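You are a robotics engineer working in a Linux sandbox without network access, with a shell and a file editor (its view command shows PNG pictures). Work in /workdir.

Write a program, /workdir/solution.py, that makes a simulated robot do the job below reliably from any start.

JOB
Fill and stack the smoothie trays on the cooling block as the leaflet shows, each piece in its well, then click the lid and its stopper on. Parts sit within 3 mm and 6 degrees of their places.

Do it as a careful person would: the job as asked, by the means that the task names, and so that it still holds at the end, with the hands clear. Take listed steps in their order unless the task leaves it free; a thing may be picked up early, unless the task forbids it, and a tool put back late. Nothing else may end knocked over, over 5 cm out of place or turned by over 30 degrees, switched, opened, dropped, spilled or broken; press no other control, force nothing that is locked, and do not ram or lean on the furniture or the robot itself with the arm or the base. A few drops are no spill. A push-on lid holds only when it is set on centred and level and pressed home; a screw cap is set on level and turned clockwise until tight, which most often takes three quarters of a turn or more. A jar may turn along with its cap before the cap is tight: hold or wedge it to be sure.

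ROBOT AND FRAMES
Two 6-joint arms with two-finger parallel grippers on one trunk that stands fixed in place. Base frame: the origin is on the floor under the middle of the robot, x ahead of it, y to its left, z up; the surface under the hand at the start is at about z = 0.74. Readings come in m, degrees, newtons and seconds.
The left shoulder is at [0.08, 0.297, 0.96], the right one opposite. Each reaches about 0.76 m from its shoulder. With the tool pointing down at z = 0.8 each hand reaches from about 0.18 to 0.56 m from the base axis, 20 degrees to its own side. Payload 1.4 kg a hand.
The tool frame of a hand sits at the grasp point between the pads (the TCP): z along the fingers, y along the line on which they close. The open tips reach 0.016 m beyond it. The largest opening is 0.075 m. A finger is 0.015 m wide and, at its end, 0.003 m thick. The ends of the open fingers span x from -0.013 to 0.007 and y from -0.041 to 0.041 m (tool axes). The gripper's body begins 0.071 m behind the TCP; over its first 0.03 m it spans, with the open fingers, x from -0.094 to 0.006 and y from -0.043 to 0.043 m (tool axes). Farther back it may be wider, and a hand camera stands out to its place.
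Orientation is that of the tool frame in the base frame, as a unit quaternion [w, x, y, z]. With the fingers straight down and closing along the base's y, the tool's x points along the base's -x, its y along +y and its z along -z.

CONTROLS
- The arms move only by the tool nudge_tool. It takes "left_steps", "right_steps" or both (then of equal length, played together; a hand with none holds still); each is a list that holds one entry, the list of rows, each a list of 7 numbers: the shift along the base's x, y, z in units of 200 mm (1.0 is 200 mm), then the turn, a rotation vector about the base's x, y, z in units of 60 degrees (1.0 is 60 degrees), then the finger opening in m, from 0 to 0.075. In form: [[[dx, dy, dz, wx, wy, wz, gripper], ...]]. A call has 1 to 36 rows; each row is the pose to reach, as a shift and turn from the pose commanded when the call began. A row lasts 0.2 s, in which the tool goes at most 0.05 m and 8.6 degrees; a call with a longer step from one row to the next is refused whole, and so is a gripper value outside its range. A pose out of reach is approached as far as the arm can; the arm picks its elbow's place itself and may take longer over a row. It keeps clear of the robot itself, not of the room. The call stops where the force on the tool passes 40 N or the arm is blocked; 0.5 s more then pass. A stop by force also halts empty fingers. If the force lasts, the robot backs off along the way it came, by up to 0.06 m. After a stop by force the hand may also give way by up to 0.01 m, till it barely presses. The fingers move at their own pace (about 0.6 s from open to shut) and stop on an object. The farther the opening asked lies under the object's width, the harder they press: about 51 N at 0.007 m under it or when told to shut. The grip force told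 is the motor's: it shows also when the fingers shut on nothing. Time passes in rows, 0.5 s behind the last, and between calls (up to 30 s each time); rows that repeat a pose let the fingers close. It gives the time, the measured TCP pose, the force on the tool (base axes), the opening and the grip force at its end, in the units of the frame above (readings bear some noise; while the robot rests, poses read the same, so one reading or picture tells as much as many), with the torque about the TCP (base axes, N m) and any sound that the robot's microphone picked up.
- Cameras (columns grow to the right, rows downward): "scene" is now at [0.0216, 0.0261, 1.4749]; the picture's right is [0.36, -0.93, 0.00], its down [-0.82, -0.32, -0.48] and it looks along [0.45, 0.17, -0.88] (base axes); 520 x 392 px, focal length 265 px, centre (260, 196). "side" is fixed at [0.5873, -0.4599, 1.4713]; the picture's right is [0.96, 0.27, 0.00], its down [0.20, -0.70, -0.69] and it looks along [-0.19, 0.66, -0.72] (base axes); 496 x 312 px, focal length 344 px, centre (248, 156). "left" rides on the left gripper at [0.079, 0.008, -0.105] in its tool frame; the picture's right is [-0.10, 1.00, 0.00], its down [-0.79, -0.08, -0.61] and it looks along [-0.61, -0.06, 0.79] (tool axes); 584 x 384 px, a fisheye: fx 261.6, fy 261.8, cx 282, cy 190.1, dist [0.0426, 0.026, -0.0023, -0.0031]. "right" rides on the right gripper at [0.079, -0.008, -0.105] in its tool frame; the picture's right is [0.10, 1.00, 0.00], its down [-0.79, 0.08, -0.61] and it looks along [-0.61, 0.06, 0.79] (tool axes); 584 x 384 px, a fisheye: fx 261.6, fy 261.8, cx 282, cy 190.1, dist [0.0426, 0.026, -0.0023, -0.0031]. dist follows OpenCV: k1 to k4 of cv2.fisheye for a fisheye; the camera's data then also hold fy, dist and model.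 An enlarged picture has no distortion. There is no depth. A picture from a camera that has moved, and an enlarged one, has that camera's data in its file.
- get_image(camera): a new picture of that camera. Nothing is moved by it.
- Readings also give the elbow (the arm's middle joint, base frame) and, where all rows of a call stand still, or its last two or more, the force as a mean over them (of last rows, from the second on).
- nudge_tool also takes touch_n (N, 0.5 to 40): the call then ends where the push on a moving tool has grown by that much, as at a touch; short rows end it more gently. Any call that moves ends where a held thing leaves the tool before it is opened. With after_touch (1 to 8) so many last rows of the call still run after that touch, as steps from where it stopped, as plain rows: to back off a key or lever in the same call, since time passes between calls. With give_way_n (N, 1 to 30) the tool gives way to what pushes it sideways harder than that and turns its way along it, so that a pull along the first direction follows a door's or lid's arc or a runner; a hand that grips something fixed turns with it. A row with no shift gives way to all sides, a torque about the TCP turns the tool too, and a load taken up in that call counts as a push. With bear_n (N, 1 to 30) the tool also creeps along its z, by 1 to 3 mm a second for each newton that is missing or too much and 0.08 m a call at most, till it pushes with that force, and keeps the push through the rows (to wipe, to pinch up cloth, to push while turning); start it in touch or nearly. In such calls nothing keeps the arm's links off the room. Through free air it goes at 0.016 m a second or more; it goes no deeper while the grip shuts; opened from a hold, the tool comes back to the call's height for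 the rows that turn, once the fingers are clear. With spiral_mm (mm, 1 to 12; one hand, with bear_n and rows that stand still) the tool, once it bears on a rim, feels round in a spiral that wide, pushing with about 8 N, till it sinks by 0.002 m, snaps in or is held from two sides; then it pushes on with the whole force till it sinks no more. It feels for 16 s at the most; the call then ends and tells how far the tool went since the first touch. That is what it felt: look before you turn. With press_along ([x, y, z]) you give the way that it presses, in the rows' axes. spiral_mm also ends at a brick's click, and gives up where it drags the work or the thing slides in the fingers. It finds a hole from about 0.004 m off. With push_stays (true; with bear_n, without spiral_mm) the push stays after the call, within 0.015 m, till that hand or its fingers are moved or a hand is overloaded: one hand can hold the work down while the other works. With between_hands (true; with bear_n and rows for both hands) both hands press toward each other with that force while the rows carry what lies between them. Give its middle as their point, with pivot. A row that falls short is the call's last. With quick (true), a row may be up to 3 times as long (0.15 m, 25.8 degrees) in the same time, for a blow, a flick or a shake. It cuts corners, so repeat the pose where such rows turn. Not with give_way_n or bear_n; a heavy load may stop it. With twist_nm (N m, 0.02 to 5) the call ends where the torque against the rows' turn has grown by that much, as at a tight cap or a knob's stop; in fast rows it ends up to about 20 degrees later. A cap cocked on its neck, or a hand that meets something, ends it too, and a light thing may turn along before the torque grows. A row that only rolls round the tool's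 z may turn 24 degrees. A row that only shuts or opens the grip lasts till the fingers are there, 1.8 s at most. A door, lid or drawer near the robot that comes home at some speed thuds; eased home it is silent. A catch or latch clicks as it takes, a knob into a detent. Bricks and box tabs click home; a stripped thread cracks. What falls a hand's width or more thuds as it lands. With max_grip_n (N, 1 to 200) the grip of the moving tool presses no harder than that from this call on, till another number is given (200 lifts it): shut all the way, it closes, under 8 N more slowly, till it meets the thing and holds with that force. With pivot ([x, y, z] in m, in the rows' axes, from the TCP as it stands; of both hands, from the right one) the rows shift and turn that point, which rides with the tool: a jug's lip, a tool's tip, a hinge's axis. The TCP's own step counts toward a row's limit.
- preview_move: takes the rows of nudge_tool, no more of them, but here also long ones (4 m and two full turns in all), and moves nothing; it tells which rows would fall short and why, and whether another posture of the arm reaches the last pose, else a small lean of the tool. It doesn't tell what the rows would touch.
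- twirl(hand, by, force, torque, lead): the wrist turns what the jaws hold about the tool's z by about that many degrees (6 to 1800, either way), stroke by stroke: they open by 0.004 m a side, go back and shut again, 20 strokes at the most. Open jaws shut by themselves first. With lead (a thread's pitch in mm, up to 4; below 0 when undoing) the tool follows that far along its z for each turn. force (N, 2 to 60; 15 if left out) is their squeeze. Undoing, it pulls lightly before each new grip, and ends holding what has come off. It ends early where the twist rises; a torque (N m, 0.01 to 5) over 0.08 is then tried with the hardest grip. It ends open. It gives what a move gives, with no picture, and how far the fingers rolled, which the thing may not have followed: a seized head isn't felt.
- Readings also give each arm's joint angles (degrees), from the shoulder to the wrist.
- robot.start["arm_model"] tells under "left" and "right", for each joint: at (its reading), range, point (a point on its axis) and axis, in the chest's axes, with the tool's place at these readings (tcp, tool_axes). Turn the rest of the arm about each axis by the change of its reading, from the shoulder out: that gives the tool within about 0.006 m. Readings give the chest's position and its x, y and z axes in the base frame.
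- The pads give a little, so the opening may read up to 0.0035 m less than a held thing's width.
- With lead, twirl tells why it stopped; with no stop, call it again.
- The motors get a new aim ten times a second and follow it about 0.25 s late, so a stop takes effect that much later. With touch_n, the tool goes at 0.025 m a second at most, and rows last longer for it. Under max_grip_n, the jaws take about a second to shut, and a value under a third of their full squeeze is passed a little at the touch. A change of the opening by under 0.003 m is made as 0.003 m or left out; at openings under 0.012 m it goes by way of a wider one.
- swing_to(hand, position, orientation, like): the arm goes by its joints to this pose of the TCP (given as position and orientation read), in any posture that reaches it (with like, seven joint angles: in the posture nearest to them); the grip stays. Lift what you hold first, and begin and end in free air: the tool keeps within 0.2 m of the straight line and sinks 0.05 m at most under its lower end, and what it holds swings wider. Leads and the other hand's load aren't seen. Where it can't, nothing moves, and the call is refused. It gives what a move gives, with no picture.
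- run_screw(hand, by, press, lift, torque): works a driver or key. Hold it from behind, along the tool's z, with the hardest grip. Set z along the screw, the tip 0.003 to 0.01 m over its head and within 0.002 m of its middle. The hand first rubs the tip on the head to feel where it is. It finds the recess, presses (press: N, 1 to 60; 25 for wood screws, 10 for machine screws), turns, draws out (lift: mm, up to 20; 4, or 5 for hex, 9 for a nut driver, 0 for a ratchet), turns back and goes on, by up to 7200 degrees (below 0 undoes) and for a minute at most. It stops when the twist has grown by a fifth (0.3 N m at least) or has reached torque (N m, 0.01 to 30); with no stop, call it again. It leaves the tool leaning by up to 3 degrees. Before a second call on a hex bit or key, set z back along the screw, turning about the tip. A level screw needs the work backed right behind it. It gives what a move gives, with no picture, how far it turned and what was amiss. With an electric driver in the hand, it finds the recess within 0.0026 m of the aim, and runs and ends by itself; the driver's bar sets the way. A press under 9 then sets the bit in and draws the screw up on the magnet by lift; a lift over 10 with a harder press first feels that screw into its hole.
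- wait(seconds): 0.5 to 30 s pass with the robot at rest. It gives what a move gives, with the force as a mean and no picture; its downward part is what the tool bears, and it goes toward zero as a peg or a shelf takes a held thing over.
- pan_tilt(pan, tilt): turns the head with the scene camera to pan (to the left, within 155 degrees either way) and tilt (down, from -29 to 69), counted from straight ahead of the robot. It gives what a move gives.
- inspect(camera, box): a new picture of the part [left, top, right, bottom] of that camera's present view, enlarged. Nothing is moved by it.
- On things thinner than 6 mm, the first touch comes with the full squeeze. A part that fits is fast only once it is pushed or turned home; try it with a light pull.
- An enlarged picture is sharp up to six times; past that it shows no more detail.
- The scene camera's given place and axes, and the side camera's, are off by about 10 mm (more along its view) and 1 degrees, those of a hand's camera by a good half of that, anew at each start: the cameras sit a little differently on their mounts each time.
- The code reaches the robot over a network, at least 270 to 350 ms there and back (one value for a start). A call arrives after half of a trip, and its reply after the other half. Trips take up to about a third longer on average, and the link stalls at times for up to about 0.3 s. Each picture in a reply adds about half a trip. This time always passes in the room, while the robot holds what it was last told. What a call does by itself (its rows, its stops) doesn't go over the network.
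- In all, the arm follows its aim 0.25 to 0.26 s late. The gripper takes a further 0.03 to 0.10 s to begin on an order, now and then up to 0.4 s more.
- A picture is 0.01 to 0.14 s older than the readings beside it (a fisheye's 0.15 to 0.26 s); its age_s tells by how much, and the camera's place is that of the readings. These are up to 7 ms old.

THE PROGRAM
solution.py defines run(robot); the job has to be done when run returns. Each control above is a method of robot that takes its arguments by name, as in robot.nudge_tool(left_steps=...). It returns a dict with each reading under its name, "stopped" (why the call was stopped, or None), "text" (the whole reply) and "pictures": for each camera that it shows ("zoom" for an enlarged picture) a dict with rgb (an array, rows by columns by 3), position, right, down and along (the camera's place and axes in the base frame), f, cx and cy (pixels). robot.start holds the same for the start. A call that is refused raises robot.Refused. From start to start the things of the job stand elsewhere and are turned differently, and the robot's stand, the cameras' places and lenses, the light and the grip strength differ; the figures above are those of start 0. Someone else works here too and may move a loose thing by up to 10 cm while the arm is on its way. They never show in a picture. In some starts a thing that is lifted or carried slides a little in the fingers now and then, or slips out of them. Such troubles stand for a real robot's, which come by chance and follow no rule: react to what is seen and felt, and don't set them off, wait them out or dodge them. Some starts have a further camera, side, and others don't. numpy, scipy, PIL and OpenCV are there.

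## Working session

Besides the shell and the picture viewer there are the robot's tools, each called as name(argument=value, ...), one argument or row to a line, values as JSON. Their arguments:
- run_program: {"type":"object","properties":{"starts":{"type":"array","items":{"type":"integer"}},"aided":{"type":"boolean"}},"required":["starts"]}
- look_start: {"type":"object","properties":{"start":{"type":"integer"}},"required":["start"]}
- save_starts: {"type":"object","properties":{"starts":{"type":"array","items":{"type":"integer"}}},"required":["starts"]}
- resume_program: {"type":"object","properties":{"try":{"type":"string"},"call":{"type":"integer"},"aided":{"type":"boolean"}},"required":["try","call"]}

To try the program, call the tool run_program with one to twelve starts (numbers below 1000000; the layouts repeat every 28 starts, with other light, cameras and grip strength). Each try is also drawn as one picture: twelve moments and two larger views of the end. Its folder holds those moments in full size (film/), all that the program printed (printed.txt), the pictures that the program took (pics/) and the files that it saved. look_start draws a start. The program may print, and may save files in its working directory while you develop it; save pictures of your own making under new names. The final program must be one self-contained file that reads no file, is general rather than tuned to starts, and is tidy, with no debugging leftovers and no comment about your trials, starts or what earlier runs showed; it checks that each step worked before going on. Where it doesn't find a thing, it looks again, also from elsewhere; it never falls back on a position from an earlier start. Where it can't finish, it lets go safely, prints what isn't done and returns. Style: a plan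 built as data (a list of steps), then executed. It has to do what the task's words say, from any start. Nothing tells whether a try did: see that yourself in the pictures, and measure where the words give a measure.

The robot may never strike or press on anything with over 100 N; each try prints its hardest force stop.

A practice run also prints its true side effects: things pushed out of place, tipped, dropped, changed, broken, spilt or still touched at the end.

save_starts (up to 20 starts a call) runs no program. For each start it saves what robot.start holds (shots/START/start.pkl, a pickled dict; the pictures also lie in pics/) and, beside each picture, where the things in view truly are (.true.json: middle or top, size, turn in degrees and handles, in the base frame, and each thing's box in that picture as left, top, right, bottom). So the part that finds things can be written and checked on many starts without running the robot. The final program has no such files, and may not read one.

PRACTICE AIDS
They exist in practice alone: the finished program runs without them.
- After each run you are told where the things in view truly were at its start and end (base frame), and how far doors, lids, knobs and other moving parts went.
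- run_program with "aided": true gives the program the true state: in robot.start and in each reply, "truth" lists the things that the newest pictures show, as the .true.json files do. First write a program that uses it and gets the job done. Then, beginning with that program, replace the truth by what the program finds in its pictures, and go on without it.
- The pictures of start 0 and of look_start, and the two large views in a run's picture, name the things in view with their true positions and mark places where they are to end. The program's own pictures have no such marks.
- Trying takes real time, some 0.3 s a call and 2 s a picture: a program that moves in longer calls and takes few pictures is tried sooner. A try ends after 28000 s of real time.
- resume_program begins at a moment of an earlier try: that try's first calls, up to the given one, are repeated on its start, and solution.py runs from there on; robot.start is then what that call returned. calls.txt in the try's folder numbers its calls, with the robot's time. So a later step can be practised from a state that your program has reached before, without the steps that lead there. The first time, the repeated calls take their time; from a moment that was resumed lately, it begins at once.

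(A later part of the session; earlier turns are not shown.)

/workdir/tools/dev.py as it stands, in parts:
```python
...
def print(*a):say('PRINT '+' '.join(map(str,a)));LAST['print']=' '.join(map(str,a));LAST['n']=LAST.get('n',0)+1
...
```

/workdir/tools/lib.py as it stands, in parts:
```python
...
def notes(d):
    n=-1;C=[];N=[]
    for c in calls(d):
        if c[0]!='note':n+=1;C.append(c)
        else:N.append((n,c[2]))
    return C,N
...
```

run_program(
  starts=[550,543,478,484],
  aided=true,
)

```text
start 550: the program ran to its end; ended at 1512 s after 720 calls; force stops 0; side effects: none; picture: runs/068_start550/film.png
truly, at the start (base frame, m): cooling block middle [0.396, 0.142, 0.755], turned -162.0 degrees; yellow freezer tray middle [0.621, 0.515, 0.766], turned 77.0 degrees; banana round middle [0.447, -0.215, 0.76], turned 49.0 degrees; banana round middle [0.379, -0.129, 0.76], turned 13.0 degrees; banana round middle [0.382, -0.072, 0.76], turned 11.0 degrees; large date middle [0.44, -0.14, 0.758], turned 67.0 degrees; large date middle [0.435, -0.073, 0.758], turned 0.0 degrees; green freezer tray middle [0.49, 0.332, 0.768], turned 0.0 degrees; banana round middle [0.382, -0.018, 0.76], turned 11.0 degrees; dried apricot middle [0.327, -0.131, 0.758], turned -10.0 degrees; banana round middle [0.326, -0.24, 0.76], turned -16.0 degrees; brazil nut middle [0.606, -0.271, 0.758], turned 15.0 degrees; brazil nut middle [0.508, -0.24, 0.758], turned -102.0 degrees; pink freezer tray middle [0.365, 0.52, 0.768], turned -90.0 degrees; dried apricot middle [0.275, -0.06, 0.753], turned 73.0 degrees; banana round middle [0.275, -0.177, 0.755], turned -6.0 degrees
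truly, at the end (base frame, m): cooling block middle [0.395, 0.143, 0.755], turned -162.0 degrees; yellow freezer tray middle [0.395, 0.142, 0.783], turned 18.0 degrees; banana round middle [0.447, -0.215, 0.76], turned 49.0 degrees; banana round middle [0.379, -0.129, 0.76], turned 13.0 degrees; banana round middle [0.382, -0.072, 0.76], turned 11.0 degrees; large date middle [0.355, 0.102, 0.842], turned 17.0 degrees; large date middle [0.435, -0.073, 0.758], turned 0.0 degrees; green freezer tray middle [0.395, 0.141, 0.814], turned 17.0 degrees; banana round middle [0.383, -0.018, 0.76], turned 11.0 degrees; dried apricot middle [0.335, 0.154, 0.842], turned 98.0 degrees; banana round middle [0.326, -0.24, 0.76], turned -16.0 degrees; brazil nut middle [0.606, -0.271, 0.758], turned 15.0 degrees; brazil nut middle [0.508, -0.24, 0.758], turned -102.0 degrees; pink freezer tray middle [0.394, 0.141, 0.845], turned -163.0 degrees; dried apricot middle [0.449, 0.131, 0.842], turned -179.0 degrees; banana round middle [0.391, 0.142, 0.844], turned 76.0 degrees
cpu 48 prints 3 apricot in the pink tray (round 2): the pink tray does not look as it

start 543: the program ran to its end; ended at 2132 s after 1068 calls; force stops 0; side effects: none; picture: runs/068_start543/film.png
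truly, at the start (base frame, m): cooling block middle [0.488, 0.183, 0.755], turned 99.0 degrees; yellow freezer tray middle [0.623, 0.566, 0.768], turned -90.0 degrees; banana round middle [0.482, -0.136, 0.76], turned 10.0 degrees; banana round middle [0.479, -0.078, 0.76], turned 13.0 degrees; banana round middle [0.595, -0.167, 0.76], turned 177.0 degrees; large date middle [0.534, -0.08, 0.758], turned -8.0 degrees; large date middle [0.535, -0.023, 0.758], turned 0.0 degrees; green freezer tray middle [0.484, 0.385, 0.768], turned 1.0 degrees; banana round middle [0.482, 0.032, 0.76], turned 11.0 degrees; dried apricot middle [0.48, -0.024, 0.758], turned -170.0 degrees; banana round middle [0.372, -0.154, 0.755], turned 91.0 degrees; brazil nut middle [0.698, -0.223, 0.758], turned 62.0 degrees; brazil nut middle [0.432, -0.188, 0.758], turned 100.0 degrees; pink freezer tray middle [0.463, 0.566, 0.768], turned -90.0 degrees; dried apricot middle [0.424, -0.024, 0.758], turned -18.0 degrees; banana round middle [0.426, -0.134, 0.76], turned -11.0 degrees
truly, at the end (base frame, m): cooling block middle [0.488, 0.183, 0.755], turned 99.0 degrees; yellow freezer tray middle [0.487, 0.183, 0.783], turned -81.0 degrees; banana round middle [0.482, -0.137, 0.76], turned 10.0 degrees; banana round middle [0.479, -0.079, 0.76], turned 13.0 degrees; banana round middle [0.582, -0.192, 0.76], turned -142.0 degrees; large date middle [0.534, -0.08, 0.758], turned -8.0 degrees; large date middle [0.521, 0.138, 0.842], turned -80.0 degrees; green freezer tray middle [0.487, 0.183, 0.814], turned -81.0 degrees; banana round middle [0.483, 0.031, 0.76], turned 10.0 degrees; dried apricot middle [0.505, 0.238, 0.842], turned -135.0 degrees; banana round middle [0.486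, 0.181, 0.844], turned -143.0 degrees; brazil nut middle [0.698, -0.224, 0.758], turned 62.0 degrees; brazil nut middle [0.432, -0.188, 0.758], turned 100.0 degrees; pink freezer tray middle [0.486, 0.182, 0.845], turned -81.0 degrees; dried apricot middle [0.424, -0.024, 0.758], turned -18.0 degrees; banana round middle [0.426, -0.135, 0.76], turned -11.0 degrees
cpu 83 prints 3 no lid

start 478: the program ran to its end; ended at 1606 s after 760 calls; force stops 0; side effects: none; picture: runs/068_start478/film.png
truly, at the start (base frame, m): cooling block middle [0.48, 0.179, 0.755], turned -89.0 degrees; yellow freezer tray middle [0.575, 0.57, 0.768], turned -90.0 degrees; banana round middle [0.432, -0.136, 0.76], turned 10.0 degrees; banana round middle [0.429, -0.078, 0.76], turned 13.0 degrees; banana round middle [0.432, -0.021, 0.76], turned 11.0 degrees; large date middle [0.325, -0.136, 0.748], turned -89.0 degrees; large date middle [0.483, -0.126, 0.758], turned 104.0 degrees; green freezer tray middle [0.393, 0.363, 0.768], turned -8.0 degrees; banana round middle [0.324, 0.071, 0.75], turned -22.0 degrees; dried apricot middle [0.377, -0.08, 0.758], turned -10.0 degrees; banana round middle [0.343, -0.207, 0.76], turned 114.0 degrees; brazil nut middle [0.485, -0.189, 0.758], turned -1.0 degrees; brazil nut middle [0.603, -0.209, 0.758], turned 152.0 degrees; pink freezer tray middle [0.415, 0.57, 0.768], turned -90.0 degrees; dried apricot middle [0.323, -0.003, 0.752], turned 67.0 degrees; banana round middle [0.426, 0.043, 0.76], turned 2.0 degrees
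truly, at the end (base frame, m): cooling block middle [0.48, 0.179, 0.755], turned -89.0 degrees; yellow freezer tray middle [0.479, 0.179, 0.783], turned -90.0 degrees; banana round middle [0.433, -0.137, 0.76], turned 10.0 degrees; banana round middle [0.43, -0.079, 0.76], turned 14.0 degrees; banana round middle [0.432, -0.022, 0.76], turned 11.0 degrees; large date middle [0.508, 0.132, 0.842], turned -89.0 degrees; large date middle [0.45, 0.232, 0.842], turned 88.0 degrees; green freezer tray middle [0.479, 0.18, 0.814], turned -90.0 degrees; banana round middle [0.478, 0.181, 0.844], turned 25.0 degrees; dried apricot middle [0.506, 0.235, 0.842], turned 63.0 degrees; banana round middle [0.344, -0.207, 0.76], turned 114.0 degrees; brazil nut middle [0.486, -0.19, 0.758], turned -1.0 degrees; brazil nut middle [0.604, -0.209, 0.758], turned 152.0 degrees; pink freezer tray middle [0.479, 0.181, 0.845], turned -90.0 degrees; dried apricot middle [0.323, -0.003, 0.751], turned 66.0 degrees; banana round middle [0.426, 0.043, 0.76], turned 2.0 degrees
cpu 49 prints 1 date in the pink tray (long 2): the date is not in the hand as it shou

start 484: the program ran to its end; ended at 1370 s after 671 calls; force stops 0; side effects: none; picture: runs/068_start484/film.png
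truly, at the start (base frame, m): cooling block middle [0.425, 0.282, 0.755], turned 100.0 degrees; yellow freezer tray middle [0.475, 0.67, 0.768], turned -90.0 degrees; banana round middle [0.332, -0.036, 0.76], turned 10.0 degrees; banana round middle [0.329, 0.022, 0.76], turned 13.0 degrees; banana round middle [0.332, 0.079, 0.76], turned 11.0 degrees; large date middle [0.384, 0.02, 0.758], turned -8.0 degrees; large date middle [0.385, 0.077, 0.758], turned 0.0 degrees; green freezer tray middle [0.332, 0.494, 0.768], turned 0.0 degrees; banana round middle [0.332, 0.132, 0.76], turned 11.0 degrees; dried apricot middle [0.277, 0.019, 0.758], turned -10.0 degrees; banana round middle [0.438, -0.083, 0.76], turned 79.0 degrees; brazil nut middle [0.385, -0.09, 0.758], turned -1.0 degrees; brazil nut middle [0.386, -0.038, 0.758], turned 1.0 degrees; pink freezer tray middle [0.297, 0.706, 0.768], turned -72.0 degrees; dried apricot middle [0.225, 0.063, 0.753], turned 84.0 degrees; banana round middle [0.214, -0.037, 0.755], turned 39.0 degrees
truly, at the end (base frame, m): cooling block middle [0.426, 0.282, 0.755], turned 100.0 degrees; yellow freezer tray middle [0.426, 0.282, 0.783], turned -80.0 degrees; banana round middle [0.332, -0.036, 0.76], turned 10.0 degrees; banana round middle [0.428, 0.281, 0.844], turned 55.0 degrees; banana round middle [0.332, 0.079, 0.76], turned 11.0 degrees; large date middle [0.392, 0.323, 0.842], turned -75.0 degrees; large date middle [0.465, 0.239, 0.842], turned -77.0 degrees; green freezer tray middle [0.426, 0.282, 0.814], turned -79.0 degrees; banana round middle [0.332, 0.132, 0.76], turned 11.0 degrees; dried apricot middle [0.411, 0.224, 0.842], turned 50.0 degrees; banana round middle [0.438, -0.083, 0.76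], turned 79.0 degrees; brazil nut middle [0.385, -0.09, 0.758], turned -1.0 degrees; brazil nut middle [0.386, -0.038, 0.758], turned 1.0 degrees; pink freezer tray middle [0.426, 0.281, 0.845], turned -79.0 degrees; dried apricot middle [0.441, 0.338, 0.842], turned -162.0 degrees; banana round middle [0.274, -0.056, 0.765], turned 54.0 degrees
cpu 52 prints 1 pink tray on the green tray: the left arm did not get there: stopped i
```

```bash
cd /workdir; ls; ls runs | tail -20; wc -l src/*.py; cat tools/x23.py
```

```text
pics
runs
shots
solution.py
solution_048.py
solution_051.py
solution_059.py
solution_067.py
src
src_046
src_051
src_053
src_055
src_056
src_058
src_067
start0
states.pkl
tools
v
066_start14009
066_start402
066_start403
066_start404
067_start18212
067_start19613
067_start21014
067_start22415
067_start23816
067_start25217
067_start26618
067_start28019
067_start29420
067_start30821
067_start32222
067_start33623
068_start478
068_start484
068_start543
068_start550
   110 src/a_base.py
   145 src/b_parts.py
   311 src/c_vision.py
   120 src/d_chain.py
   243 src/e_arm.py
   421 src/f_room.py
   260 src/g_plan.py
   498 src/h_skills.py
    50 src/y_steps.py
  2158 total

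# practice harness: nest the lid again and again, and measure how far the pieces under it slide
_V={'rows':5}
def _push(self,joints,point,force):
    places=(forward(joints+1e-5*np.eye(7,6,-1))@frame(point))[:,:3,3];b=self.tool
    torques=(places[1:]-places[0])/1e-5@force
    self.send(np.linspace(self.aim,joints+self.DROOP+torques/self.STIFFNESS,_V['rows']+1)[1:],hold=3)
    say(f'push {_f(force)} moved {_d(self.tool@frame(point),b@frame(point))}')
Arm.push=_push
def _measure(w):
    w.stand_by();room=w.room;room.follow_stack();v=room.look(around(room.top.place-.01*Z,.115))
    pose=fit([v],SHAPES['pink tray'],room.top.pose,freedom(.003,.01,2,.00002),.004).pose;room.top.pose=pose;out=[]
    for well,kind in FILLINGS['pink tray'].items():
        s=well_seat(pose,well,kind);f=fit([v],SHAPES[kind],s,freedom(.004,.3,10,.00005),.005);out.append((f.pose-s)[:2,3]*1e3 if f.support>.3 else [np.nan]*2)
    return pose,np.array(out)
def experiment(robot):
    global CORNERS
    w=Worker(robot);plan=make_plan();plan=[s for s in plan if s.action=='stack' or s.onto=='pink tray' and s.action=='fill']
    carry_out(w,plan);step=make_plan()[-2];w.start_afresh()
    class Got(Exception):pass
    def close(seat):raise Got
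    w.close=close
    try:carry_out(w,plan+[step])
    except Got:pass
    else:return print('no lid')
    say('LID HELD',state=state(w));C0=CORNERS.copy();arm=w.held.arm;p0,q0=_measure(w);corner=C0[np.argsort(-C0@w.held.hold[:3,3])[0]]
    for i,(rows,press) in enumerate([(5,0),(25,0),(25,0),(5,0),(12,0),(12,0),(25,14),(5,14),(5,14),(25,14)]):
        _V['rows']=rows;CORNERS=np.array([corner*(-1)**i]*2)
        seat=w.carry(turned_copies('lid',seat_of(step,w.room.top.pose)));target,o=w.nest(seat)
        J=arm.calibration.joints(target)
        for F in (8,14)[:press]:arm.push(J,w.held.point,-F*Z)
        arm.push(J,w.held.point,0*Z)
        if arm.clicked:say('clicked');break
        arm.rise(.015);p,q=_measure(w);U=np.array([unit(o)[:2],np.cross(Z,unit(o))[:2]])
        say(f'TRIAL rows {rows} press {press} sign {(-1)**i} tray {_f(U@(p-p0)[:2,3]*1e3)} pieces {_f((q-q0)@U.T)}',trial=(rows,press,(-1)**i,U@(p-p0)[:2,3]*1e3,(q-q0)@U.T));p0,q0=p,q
    w.leave()
```

```bash
cd /workdir; for d in runs/068_*; do echo == $d; grep -h "TRIAL" $d/printed.txt | cut -c1-260; done
```

```text
== runs/068_start478
== runs/068_start484
== runs/068_start543
== runs/068_start550
```

```bash
cd /workdir; ls runs/068_start550 | head -20; cat tools/t19.py | head -60; tools/r <<'E'
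from t19 import *
import glob
for d in sorted(glob.glob('/workdir/runs/068_*')):
    C,N=notes(d)
    print(d,len(C),len(N))
    for n in N:
        if 'TRIAL' in str(n)[:200]: print(str(n)[:260])
E
```

```text
calls.pkl
calls.txt
film
film.png
pics
printed.txt
solution.py
from lib import *
from types import SimpleNamespace as NS
def world(st):
    room=object.__new__(Room);room.__dict__.update({k:v for k,v in st['room'].items() if k!='table_edge'});room.phantoms=[];room.block_top=st['room'].get('block_top',.77);room.relays=st['room'].get('relays',st['room'].get('half_righted',[]));room.things=[Thing(*t) for t in st['things']];arms=[]
    for side,v in zip(ARM_BASES,st['arms']):c=Calibration(ARM_BASES[side],v[2]);c.values=v[0];arms.append(NS(side=side,calibration=c))
    return room,arms
if __name__=='__main__':
 for d in sys.argv[1:]:
  C,N=notes(d)
  for n,k in N:
    if 'state' in k:st=k['state']
    if k.get('msg','').startswith('===') :s0=st
    if k.get('who')=='resting':last=k
    if (k.get('msg','').startswith('approach') or 'within reach' in k.get('msg','')) and 'tray' not in k['msg'].split(' at ')[0].split(':')[-1] and tilt_of(last['pose'])>TOPPLED:
        room,arms=world(s0);th=min(room.all(last['kind']),key=lambda t:norm(t.place-last['pose'][:3,3]));th.pose=room.top_up(last['pose']);out=''
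        for it in range(4):
            g=min((best_grasp(a,Terrain(room,th),th,None,[]) for a in arms),key=lambda g:g.cost);room.things.remove(th)
            P,c=relay_poses(g,room);c=c+pose_costs(g.arm,Terrain(room),P@g.hold,g.opening);p=P[c.argmin()]
            out+=f' {np.arccos(th.pose[2,2])/DEG:.0f} [{g.arm.side[0]} w{g.width*1e3:.0f} c{g.cost:.0f} l{tilt_of(g.pose)/DEG:.0f} -> ({p[0,3]:.2f},{p[1,3]:.2f}) c{c.min():.0f} l{tilt_of(p@g.hold)/DEG:.0f}]';th.pose=p;room.things.append(th)
            if tilt_of(p)<45*DEG:break
        print(d[9:],n,th.kind,out,round(tilt_of(p)/DEG))
def at(d,n):
    C,N=notes(d);return (C,N,*world([k['state'] for m,k in N if 'state' in k and m<=n][-1]))
def lastpic(C,n,cam):return max(i for i in range(n+1) if C[i][0]=='inspect' and C[i][1]['camera']==cam)
def why(room,arms,th,top=6):
    import lib
    T=Terrain(room,th);taken,held,w,c=holds(th,0,0);P=th.pose@taken
    for a in arms:
        J=a.calibration.joints(P);m=joint_margin(J);ok=np.where(m>-3*DEG)[0];R=[]
        for i in ok:
            cr=T.crowding(P[i:i+1],hand_points(w[i]+GRIPS[th.kind].opening))[0]
            rd=transform(a.calibration.base@forward(J[i]),np.vstack([PALM,HAND_CAMERA]));op=(rd[:,::2]-[PLATE_EDGE,PLATE_TOP]).max(-1).min()
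            R.append((cr+25*((.024-op).clip(0)/.016)**2+c[i]+10*(m[i]<0),cr,op*1e3,w[i]*1e3,c[i],tilt_of(P[i])/DEG,*J[i]/DEG))
        print(a.side,len(ok));print(np.array(sorted(R)[:top]).round(0))
def track(d,a,b,zmin=.8):
    C,N=notes(d);prev={}
    for n in range(a,min(b,len(C))):
        out=[]
        for i,t in enumerate(C[n][2].get('truth') or []):
            key=(i,t['name']);v=(*np.round(np.array(t['centre'])*1e3).astype(int).tolist(),int(t['yaw']),int(t['tilt']))
            if t['centre'][2]>zmin and prev.get(key)!=v and (key in prev or t['size'][0]>.1):out.append(f"{t['name'].split()[0][:4]}{i}{v}".replace(' ',''))
            prev[key]=v
        if out:print(n,*out)
def grips(d,a,b):
    C,N=notes(d);out=[]
    for n in range(a,b+1):
        c=C[n]
        if c[0]=='nudge_tool':h='left' if 'left_steps' in c[1] else 'right';o=f"{c[1][h+'_steps'][0][-1][-1]*1e3:.1f}"
        elif c[0]=='swing_to':h=c[1]['hand'];o='SW'
        else:continue
        out.append(f"{n}:{o}>{c[2][h+'_finger_gap']*1e3:.1f}/{c[2][h+'_finger_force']}"+('!' if c[2]['stopped'] else ''))
    print(d[9:],*out)
def lastshut(d,n):
    C,N=notes(d);return max(m for m,k in N if m<=n and k.get('msg','').startswith('shut'))
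def gseq(d,a=0,b=9999,k=150):
    C,N=notes(d);out=[];t=0;prev=None
    for n,c in enumerate(C):
        if c[0]=='nudge_tool' and a<=n<=b:
            h='left' if 'left_steps' in c[1] else 'right';r=c[1][h+'_steps'][0];key=(h,r[-1][-1],c[2][h+'_finger_gap'])
            if key!=prev or 'max_grip_n' in c[1] or c[2]['stopped']:out.append(f"{'['+str(c[1]['max_grip_n'])+']' if 'max_grip_n' in c[1] else ''}{r[-1][-1]*1e3:.1f}>{c[2][h+'_finger_gap']*1e3:.1f}"+(f"/{c[2][h+'_finger_force']}" if c[2][h+'_finger_force']>.25 else '')+'!'*bool(c[2]['stopped']))
/workdir/runs/068_start478 761 484
(575, {'msg': 'TRIAL rows 5 press 0 sign 1 tray [0.6 0.4] pieces [-0.1 0.0 -0.1 0.0 -0.1 -0.0 -0.1 -0.2 -0.2 -0.0]', 'cpu': 43.162973974, 'trial': (5, 0, 1, array([0.62, 0.36]), array([[-0.08,  0.03],
       [-0.09,  0.01],
       [-0.13, -0.01],
       [-0.1 
(598, {'msg': 'TRIAL rows 25 press 0 sign -1 tray [3.1 1.3] pieces [0.0 -0.0 -0.1 0.0 0.1 0.1 0.4 0.5 0.0 -0.0]', 'cpu': 43.779580722, 'trial': (25, 0, -1, array([3.12, 1.3 ]), array([[ 0.01, -0.04],
       [-0.09,  0.03],
       [ 0.09,  0.08],
       [ 0.44,
(621, {'msg': 'TRIAL rows 25 press 0 sign 1 tray [3.1 1.2] pieces [0.6 -0.5 0.6 0.1 1.1 -0.1 2.3 0.4 0.9 -0.3]', 'cpu': 44.42510122, 'trial': (25, 0, 1, array([3.08, 1.16]), array([[ 0.63, -0.51],
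       [ 0.65,  0.11],
       [ 1.15, -0.11],
       [ 2.33,  0
(644, {'msg': 'TRIAL rows 5 press 0 sign -1 tray [2.2 1.3] pieces [0.0 0.0 0.0 0.1 0.0 0.0 -0.0 -0.1 -0.0 -0.0]', 'cpu': 45.162566851, 'trial': (5, 0, -1, array([2.18, 1.29]), array([[ 0.01,  0.04],
       [ 0.01,  0.05],
       [ 0.03,  0.02],
       [-0.03, 
(667, {'msg': 'TRIAL rows 12 press 0 sign 1 tray [2.5 1.7] pieces [0.1 -0.2 -0.0 -0.3 0.1 -0.2 -0.1 -0.4 -0.0 -0.1]', 'cpu': 45.924814049, 'trial': (12, 0, 1, array([2.45, 1.69]), array([[ 0.15, -0.2 ],
       [-0.05, -0.29],
       [ 0.11, -0.23],
       [-0.
(690, {'msg': 'TRIAL rows 12 press 0 sign -1 tray [4.9 0.9] pieces [-0.1 0.1 0.0 -0.1 -0.0 0.0 -0.1 -0.1 -0.1 0.0]', 'cpu': 46.695880974, 'trial': (12, 0, -1, array([4.86, 0.94]), array([[-0.12,  0.05],
       [ 0.01, -0.05],
       [-0.04,  0.02],
       [-0.
(715, {'msg': 'TRIAL rows 25 press 14 sign 1 tray [3.6 1.0] pieces [0.6 -0.7 0.5 -0.4 0.3 -0.5 0.1 -0.7 -5.0 1.7]', 'cpu': 47.511273118, 'trial': (25, 14, 1, array([3.58, 0.96]), array([[ 0.57, -0.69],
       [ 0.45, -0.37],
       [ 0.34, -0.5 ],
       [ 0.0
(738, {'msg': 'TRIAL rows 5 press 14 sign -1 tray [1.5 1.4] pieces [0.5 -0.9 0.8 -0.7 0.9 -0.7 1.1 -0.8 -3.8 3.4]', 'cpu': 48.290456066, 'trial': (5, 14, -1, array([1.47, 1.42]), array([[ 0.46, -0.89],
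       [ 0.82, -0.69],
       [ 0.9 , -0.73],
       [ 1.1
/workdir/runs/068_start484 672 458
(472, {'msg': 'TRIAL rows 5 press 0 sign 1 tray [1.1 -0.7] pieces [-0.5 0.3 -0.0 0.3 -0.0 0.3 -0.3 0.2 -0.4 0.3]', 'cpu': 45.359179591, 'trial': (5, 0, 1, array([ 1.11, -0.68]), array([[-0.46,  0.28],
       [-0.01,  0.29],
       [-0.04,  0.28],
       [-0.26
(493, {'msg': 'TRIAL rows 25 press 0 sign -1 tray [4.2 -0.5] pieces [2.1 1.4 1.1 0.4 1.9 0.5 1.2 0.2 0.1 0.3]', 'cpu': 46.051105672, 'trial': (25, 0, -1, array([ 4.19, -0.46]), array([[2.15, 1.41],
       [1.07, 0.39],
       [1.86, 0.52],
       [1.2 , 0.15],
(511, {'msg': 'TRIAL rows 25 press 0 sign 1 tray [2.8 -0.5] pieces [-0.5 1.6 0.1 0.0 0.0 -0.0 0.0 -0.1 -0.4 0.0]', 'cpu': 46.646799469, 'trial': (25, 0, 1, array([ 2.76, -0.52]), array([[-0.5 ,  1.56],
       [ 0.13,  0.02],
       [ 0.03, -0.01],
       [ 0.0
(532, {'msg': 'TRIAL rows 5 press 0 sign -1 tray [2.8 0.1] pieces [-0.0 0.0 0.2 0.4 0.2 0.2 1.0 0.3 -1.4 0.6]', 'cpu': 47.230811993, 'trial': (5, 0, -1, array([2.84, 0.08]), array([[-0.04,  0.02],
       [ 0.19,  0.43],
       [ 0.17,  0.21],
       [ 1.03,  0
(551, {'msg': 'TRIAL rows 12 press 0 sign 1 tray [1.8 0.3] pieces [-0.1 -0.0 0.1 -0.0 -0.0 -0.1 -0.1 -0.1 -0.1 0.2]', 'cpu': 47.819287182, 'trial': (12, 0, 1, array([1.82, 0.31]), array([[-0.11, -0.03],
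       [ 0.08, -0.04],
       [-0.04, -0.05],
       [-0.
(572, {'msg': 'TRIAL rows 12 press 0 sign -1 tray [1.0 -0.8] pieces [-1.1 -0.1 -0.2 0.2 -0.2 0.2 0.0 0.1 -0.3 0.3]', 'cpu': 48.413421977, 'trial': (12, 0, -1, array([ 1.03, -0.83]), array([[-1.13, -0.1 ],
       [-0.17,  0.23],
       [-0.16,  0.21],
       [ 
(593, {'msg': 'TRIAL rows 25 press 14 sign 1 tray [2.9 -0.6] pieces [-0.8 0.5 -0.3 0.1 0.8 0.5 -0.5 0.2 0.1 0.3]', 'cpu': 49.131631605, 'trial': (25, 14, 1, array([ 2.9 , -0.62]), array([[-0.82,  0.51],
       [-0.35,  0.13],
       [ 0.82,  0.54],
       [-0.
(616, {'msg': 'TRIAL rows 5 press 14 sign -1 tray [3.7 0.0] pieces [-0.1 0.1 0.0 0.2 0.0 0.1 0.1 0.2 -0.0 0.2]', 'cpu': 49.872263258, 'trial': (5, 14, -1, array([3.72, 0.04]), array([[-0.09,  0.12],
       [ 0.01,  0.17],
       [ 0.01,  0.11],
       [ 0.06, 
(640, {'msg': 'TRIAL rows 5 press 14 sign 1 tray [1.2 -0.1] pieces [-0.5 -0.3 0.0 0.0 0.0 -0.0 -0.2 0.1 0.1 0.1]', 'cpu': 50.637423768, 'trial': (5, 14, 1, array([ 1.18, -0.07]), array([[-0.45, -0.32],
       [ 0.03,  0.04],
       [ 0.  , -0.01],
       [-0.2
(664, {'msg': 'TRIAL rows 25 press 14 sign -1 tray [1.0 0.2] pieces [-1.2 1.3 0.0 -0.0 -0.1 -0.0 -0.4 0.0 0.2 0.0]', 'cpu': 51.443269252, 'trial': (25, 14, -1, array([0.98, 0.21]), array([[-1.16,  1.27],
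       [ 0.02, -0.02],
       [-0.06, -0.01],
       [-0
/workdir/runs/068_start543 1069 627
/workdir/runs/068_start550 721 492
(526, {'msg': 'TRIAL rows 5 press 0 sign 1 tray [1.1 -0.7] pieces [-0.1 0.1 0.2 0.2 0.5 0.5 0.2 0.3 0.1 0.1]', 'cpu': 41.998713649, 'trial': (5, 0, 1, array([ 1.15, -0.7 ]), array([[-0.09,  0.14],
       [ 0.17,  0.23],
       [ 0.46,  0.54],
       [ 0.22,  0
(546, {'msg': 'TRIAL rows 25 press 0 sign -1 tray [2.7 -0.4] pieces [0.3 -0.2 0.1 -0.1 0.1 0.0 0.1 0.0 -0.1 -0.0]', 'cpu': 42.590333702, 'trial': (25, 0, -1, array([ 2.66, -0.38]), array([[ 0.29, -0.21],
       [ 0.09, -0.05],
       [ 0.07,  0.02],
       [ 0
(565, {'msg': 'TRIAL rows 25 press 0 sign 1 tray [2.7 -0.3] pieces [0.7 -0.0 0.2 0.2 0.4 0.4 0.1 0.2 0.4 0.6]', 'cpu': 43.19176922, 'trial': (25, 0, 1, array([ 2.71, -0.32]), array([[ 0.7 , -0.  ],
       [ 0.17,  0.2 ],
       [ 0.35,  0.4 ],
       [ 0.11,  
(586, {'msg': 'TRIAL rows 5 press 0 sign -1 tray [2.6 -0.3] pieces [0.1 -0.1 0.0 -0.0 -0.0 0.0 -0.0 0.1 -0.2 0.2]', 'cpu': 43.789361694, 'trial': (5, 0, -1, array([ 2.6 , -0.26]), array([[ 0.05, -0.06],
       [ 0.04, -0.  ],
       [-0.05,  0.01],
       [-0.
(604, {'msg': 'TRIAL rows 12 press 0 sign 1 tray [2.3 -0.1] pieces [0.7 -0.0 0.6 0.4 0.7 0.5 0.6 0.2 0.6 0.6]', 'cpu': 44.408403249, 'trial': (12, 0, 1, array([ 2.35, -0.13]), array([[ 0.66, -0.02],
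       [ 0.55,  0.39],
       [ 0.68,  0.5 ],
       [ 0.56, 
(625, {'msg': 'TRIAL rows 12 press 0 sign -1 tray [2.0 -0.1] pieces [0.2 0.0 -0.0 0.1 -0.0 0.0 -0.1 0.0 -0.1 -0.0]', 'cpu': 45.125990155, 'trial': (12, 0, -1, array([ 2.05, -0.07]), array([[ 0.19,  0.01],
       [-0.03,  0.07],
       [-0.02,  0.02],
       [-
(646, {'msg': 'TRIAL rows 25 press 14 sign 1 tray [2.4 -0.2] pieces [0.5 0.8 1.2 2.0 0.7 1.3 0.7 1.1 0.9 0.5]', 'cpu': 45.900732448, 'trial': (25, 14, 1, array([ 2.37, -0.16]), array([[0.5 , 0.76],
       [1.18, 1.95],
       [0.71, 1.34],
       [0.7 , 1.09],
(669, {'msg': 'TRIAL rows 5 press 14 sign -1 tray [4.7 -1.2] pieces [-0.8 0.4 0.0 0.5 0.9 0.3 1.5 0.4 1.2 0.7]', 'cpu': 46.660102389, 'trial': (5, 14, -1, array([ 4.66, -1.18]), array([[-0.76,  0.39],
       [ 0.05,  0.52],
       [ 0.93,  0.35],
       [ 1.47
(690, {'msg': 'TRIAL rows 5 press 14 sign 1 tray [3.5 0.1] pieces [0.4 0.5 -0.1 -0.1 0.8 0.8 0.3 0.4 0.8 0.9]', 'cpu': 47.435867324, 'trial': (5, 14, 1, array([3.46, 0.12]), array([[ 0.36,  0.49],
       [-0.13, -0.12],
       [ 0.8 ,  0.78],
       [ 0.34,  0
(713, {'msg': 'TRIAL rows 25 press 14 sign -1 tray [3.9 0.4] pieces [1.6 -1.0 -0.2 0.1 3.1 -0.6 -0.1 0.1 3.4 0.2]', 'cpu': 48.281999153, 'trial': (25, 14, -1, array([3.89, 0.38]), array([[ 1.63, -0.97],
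       [-0.16,  0.11],
       [ 3.14, -0.61],
       [-0.
```

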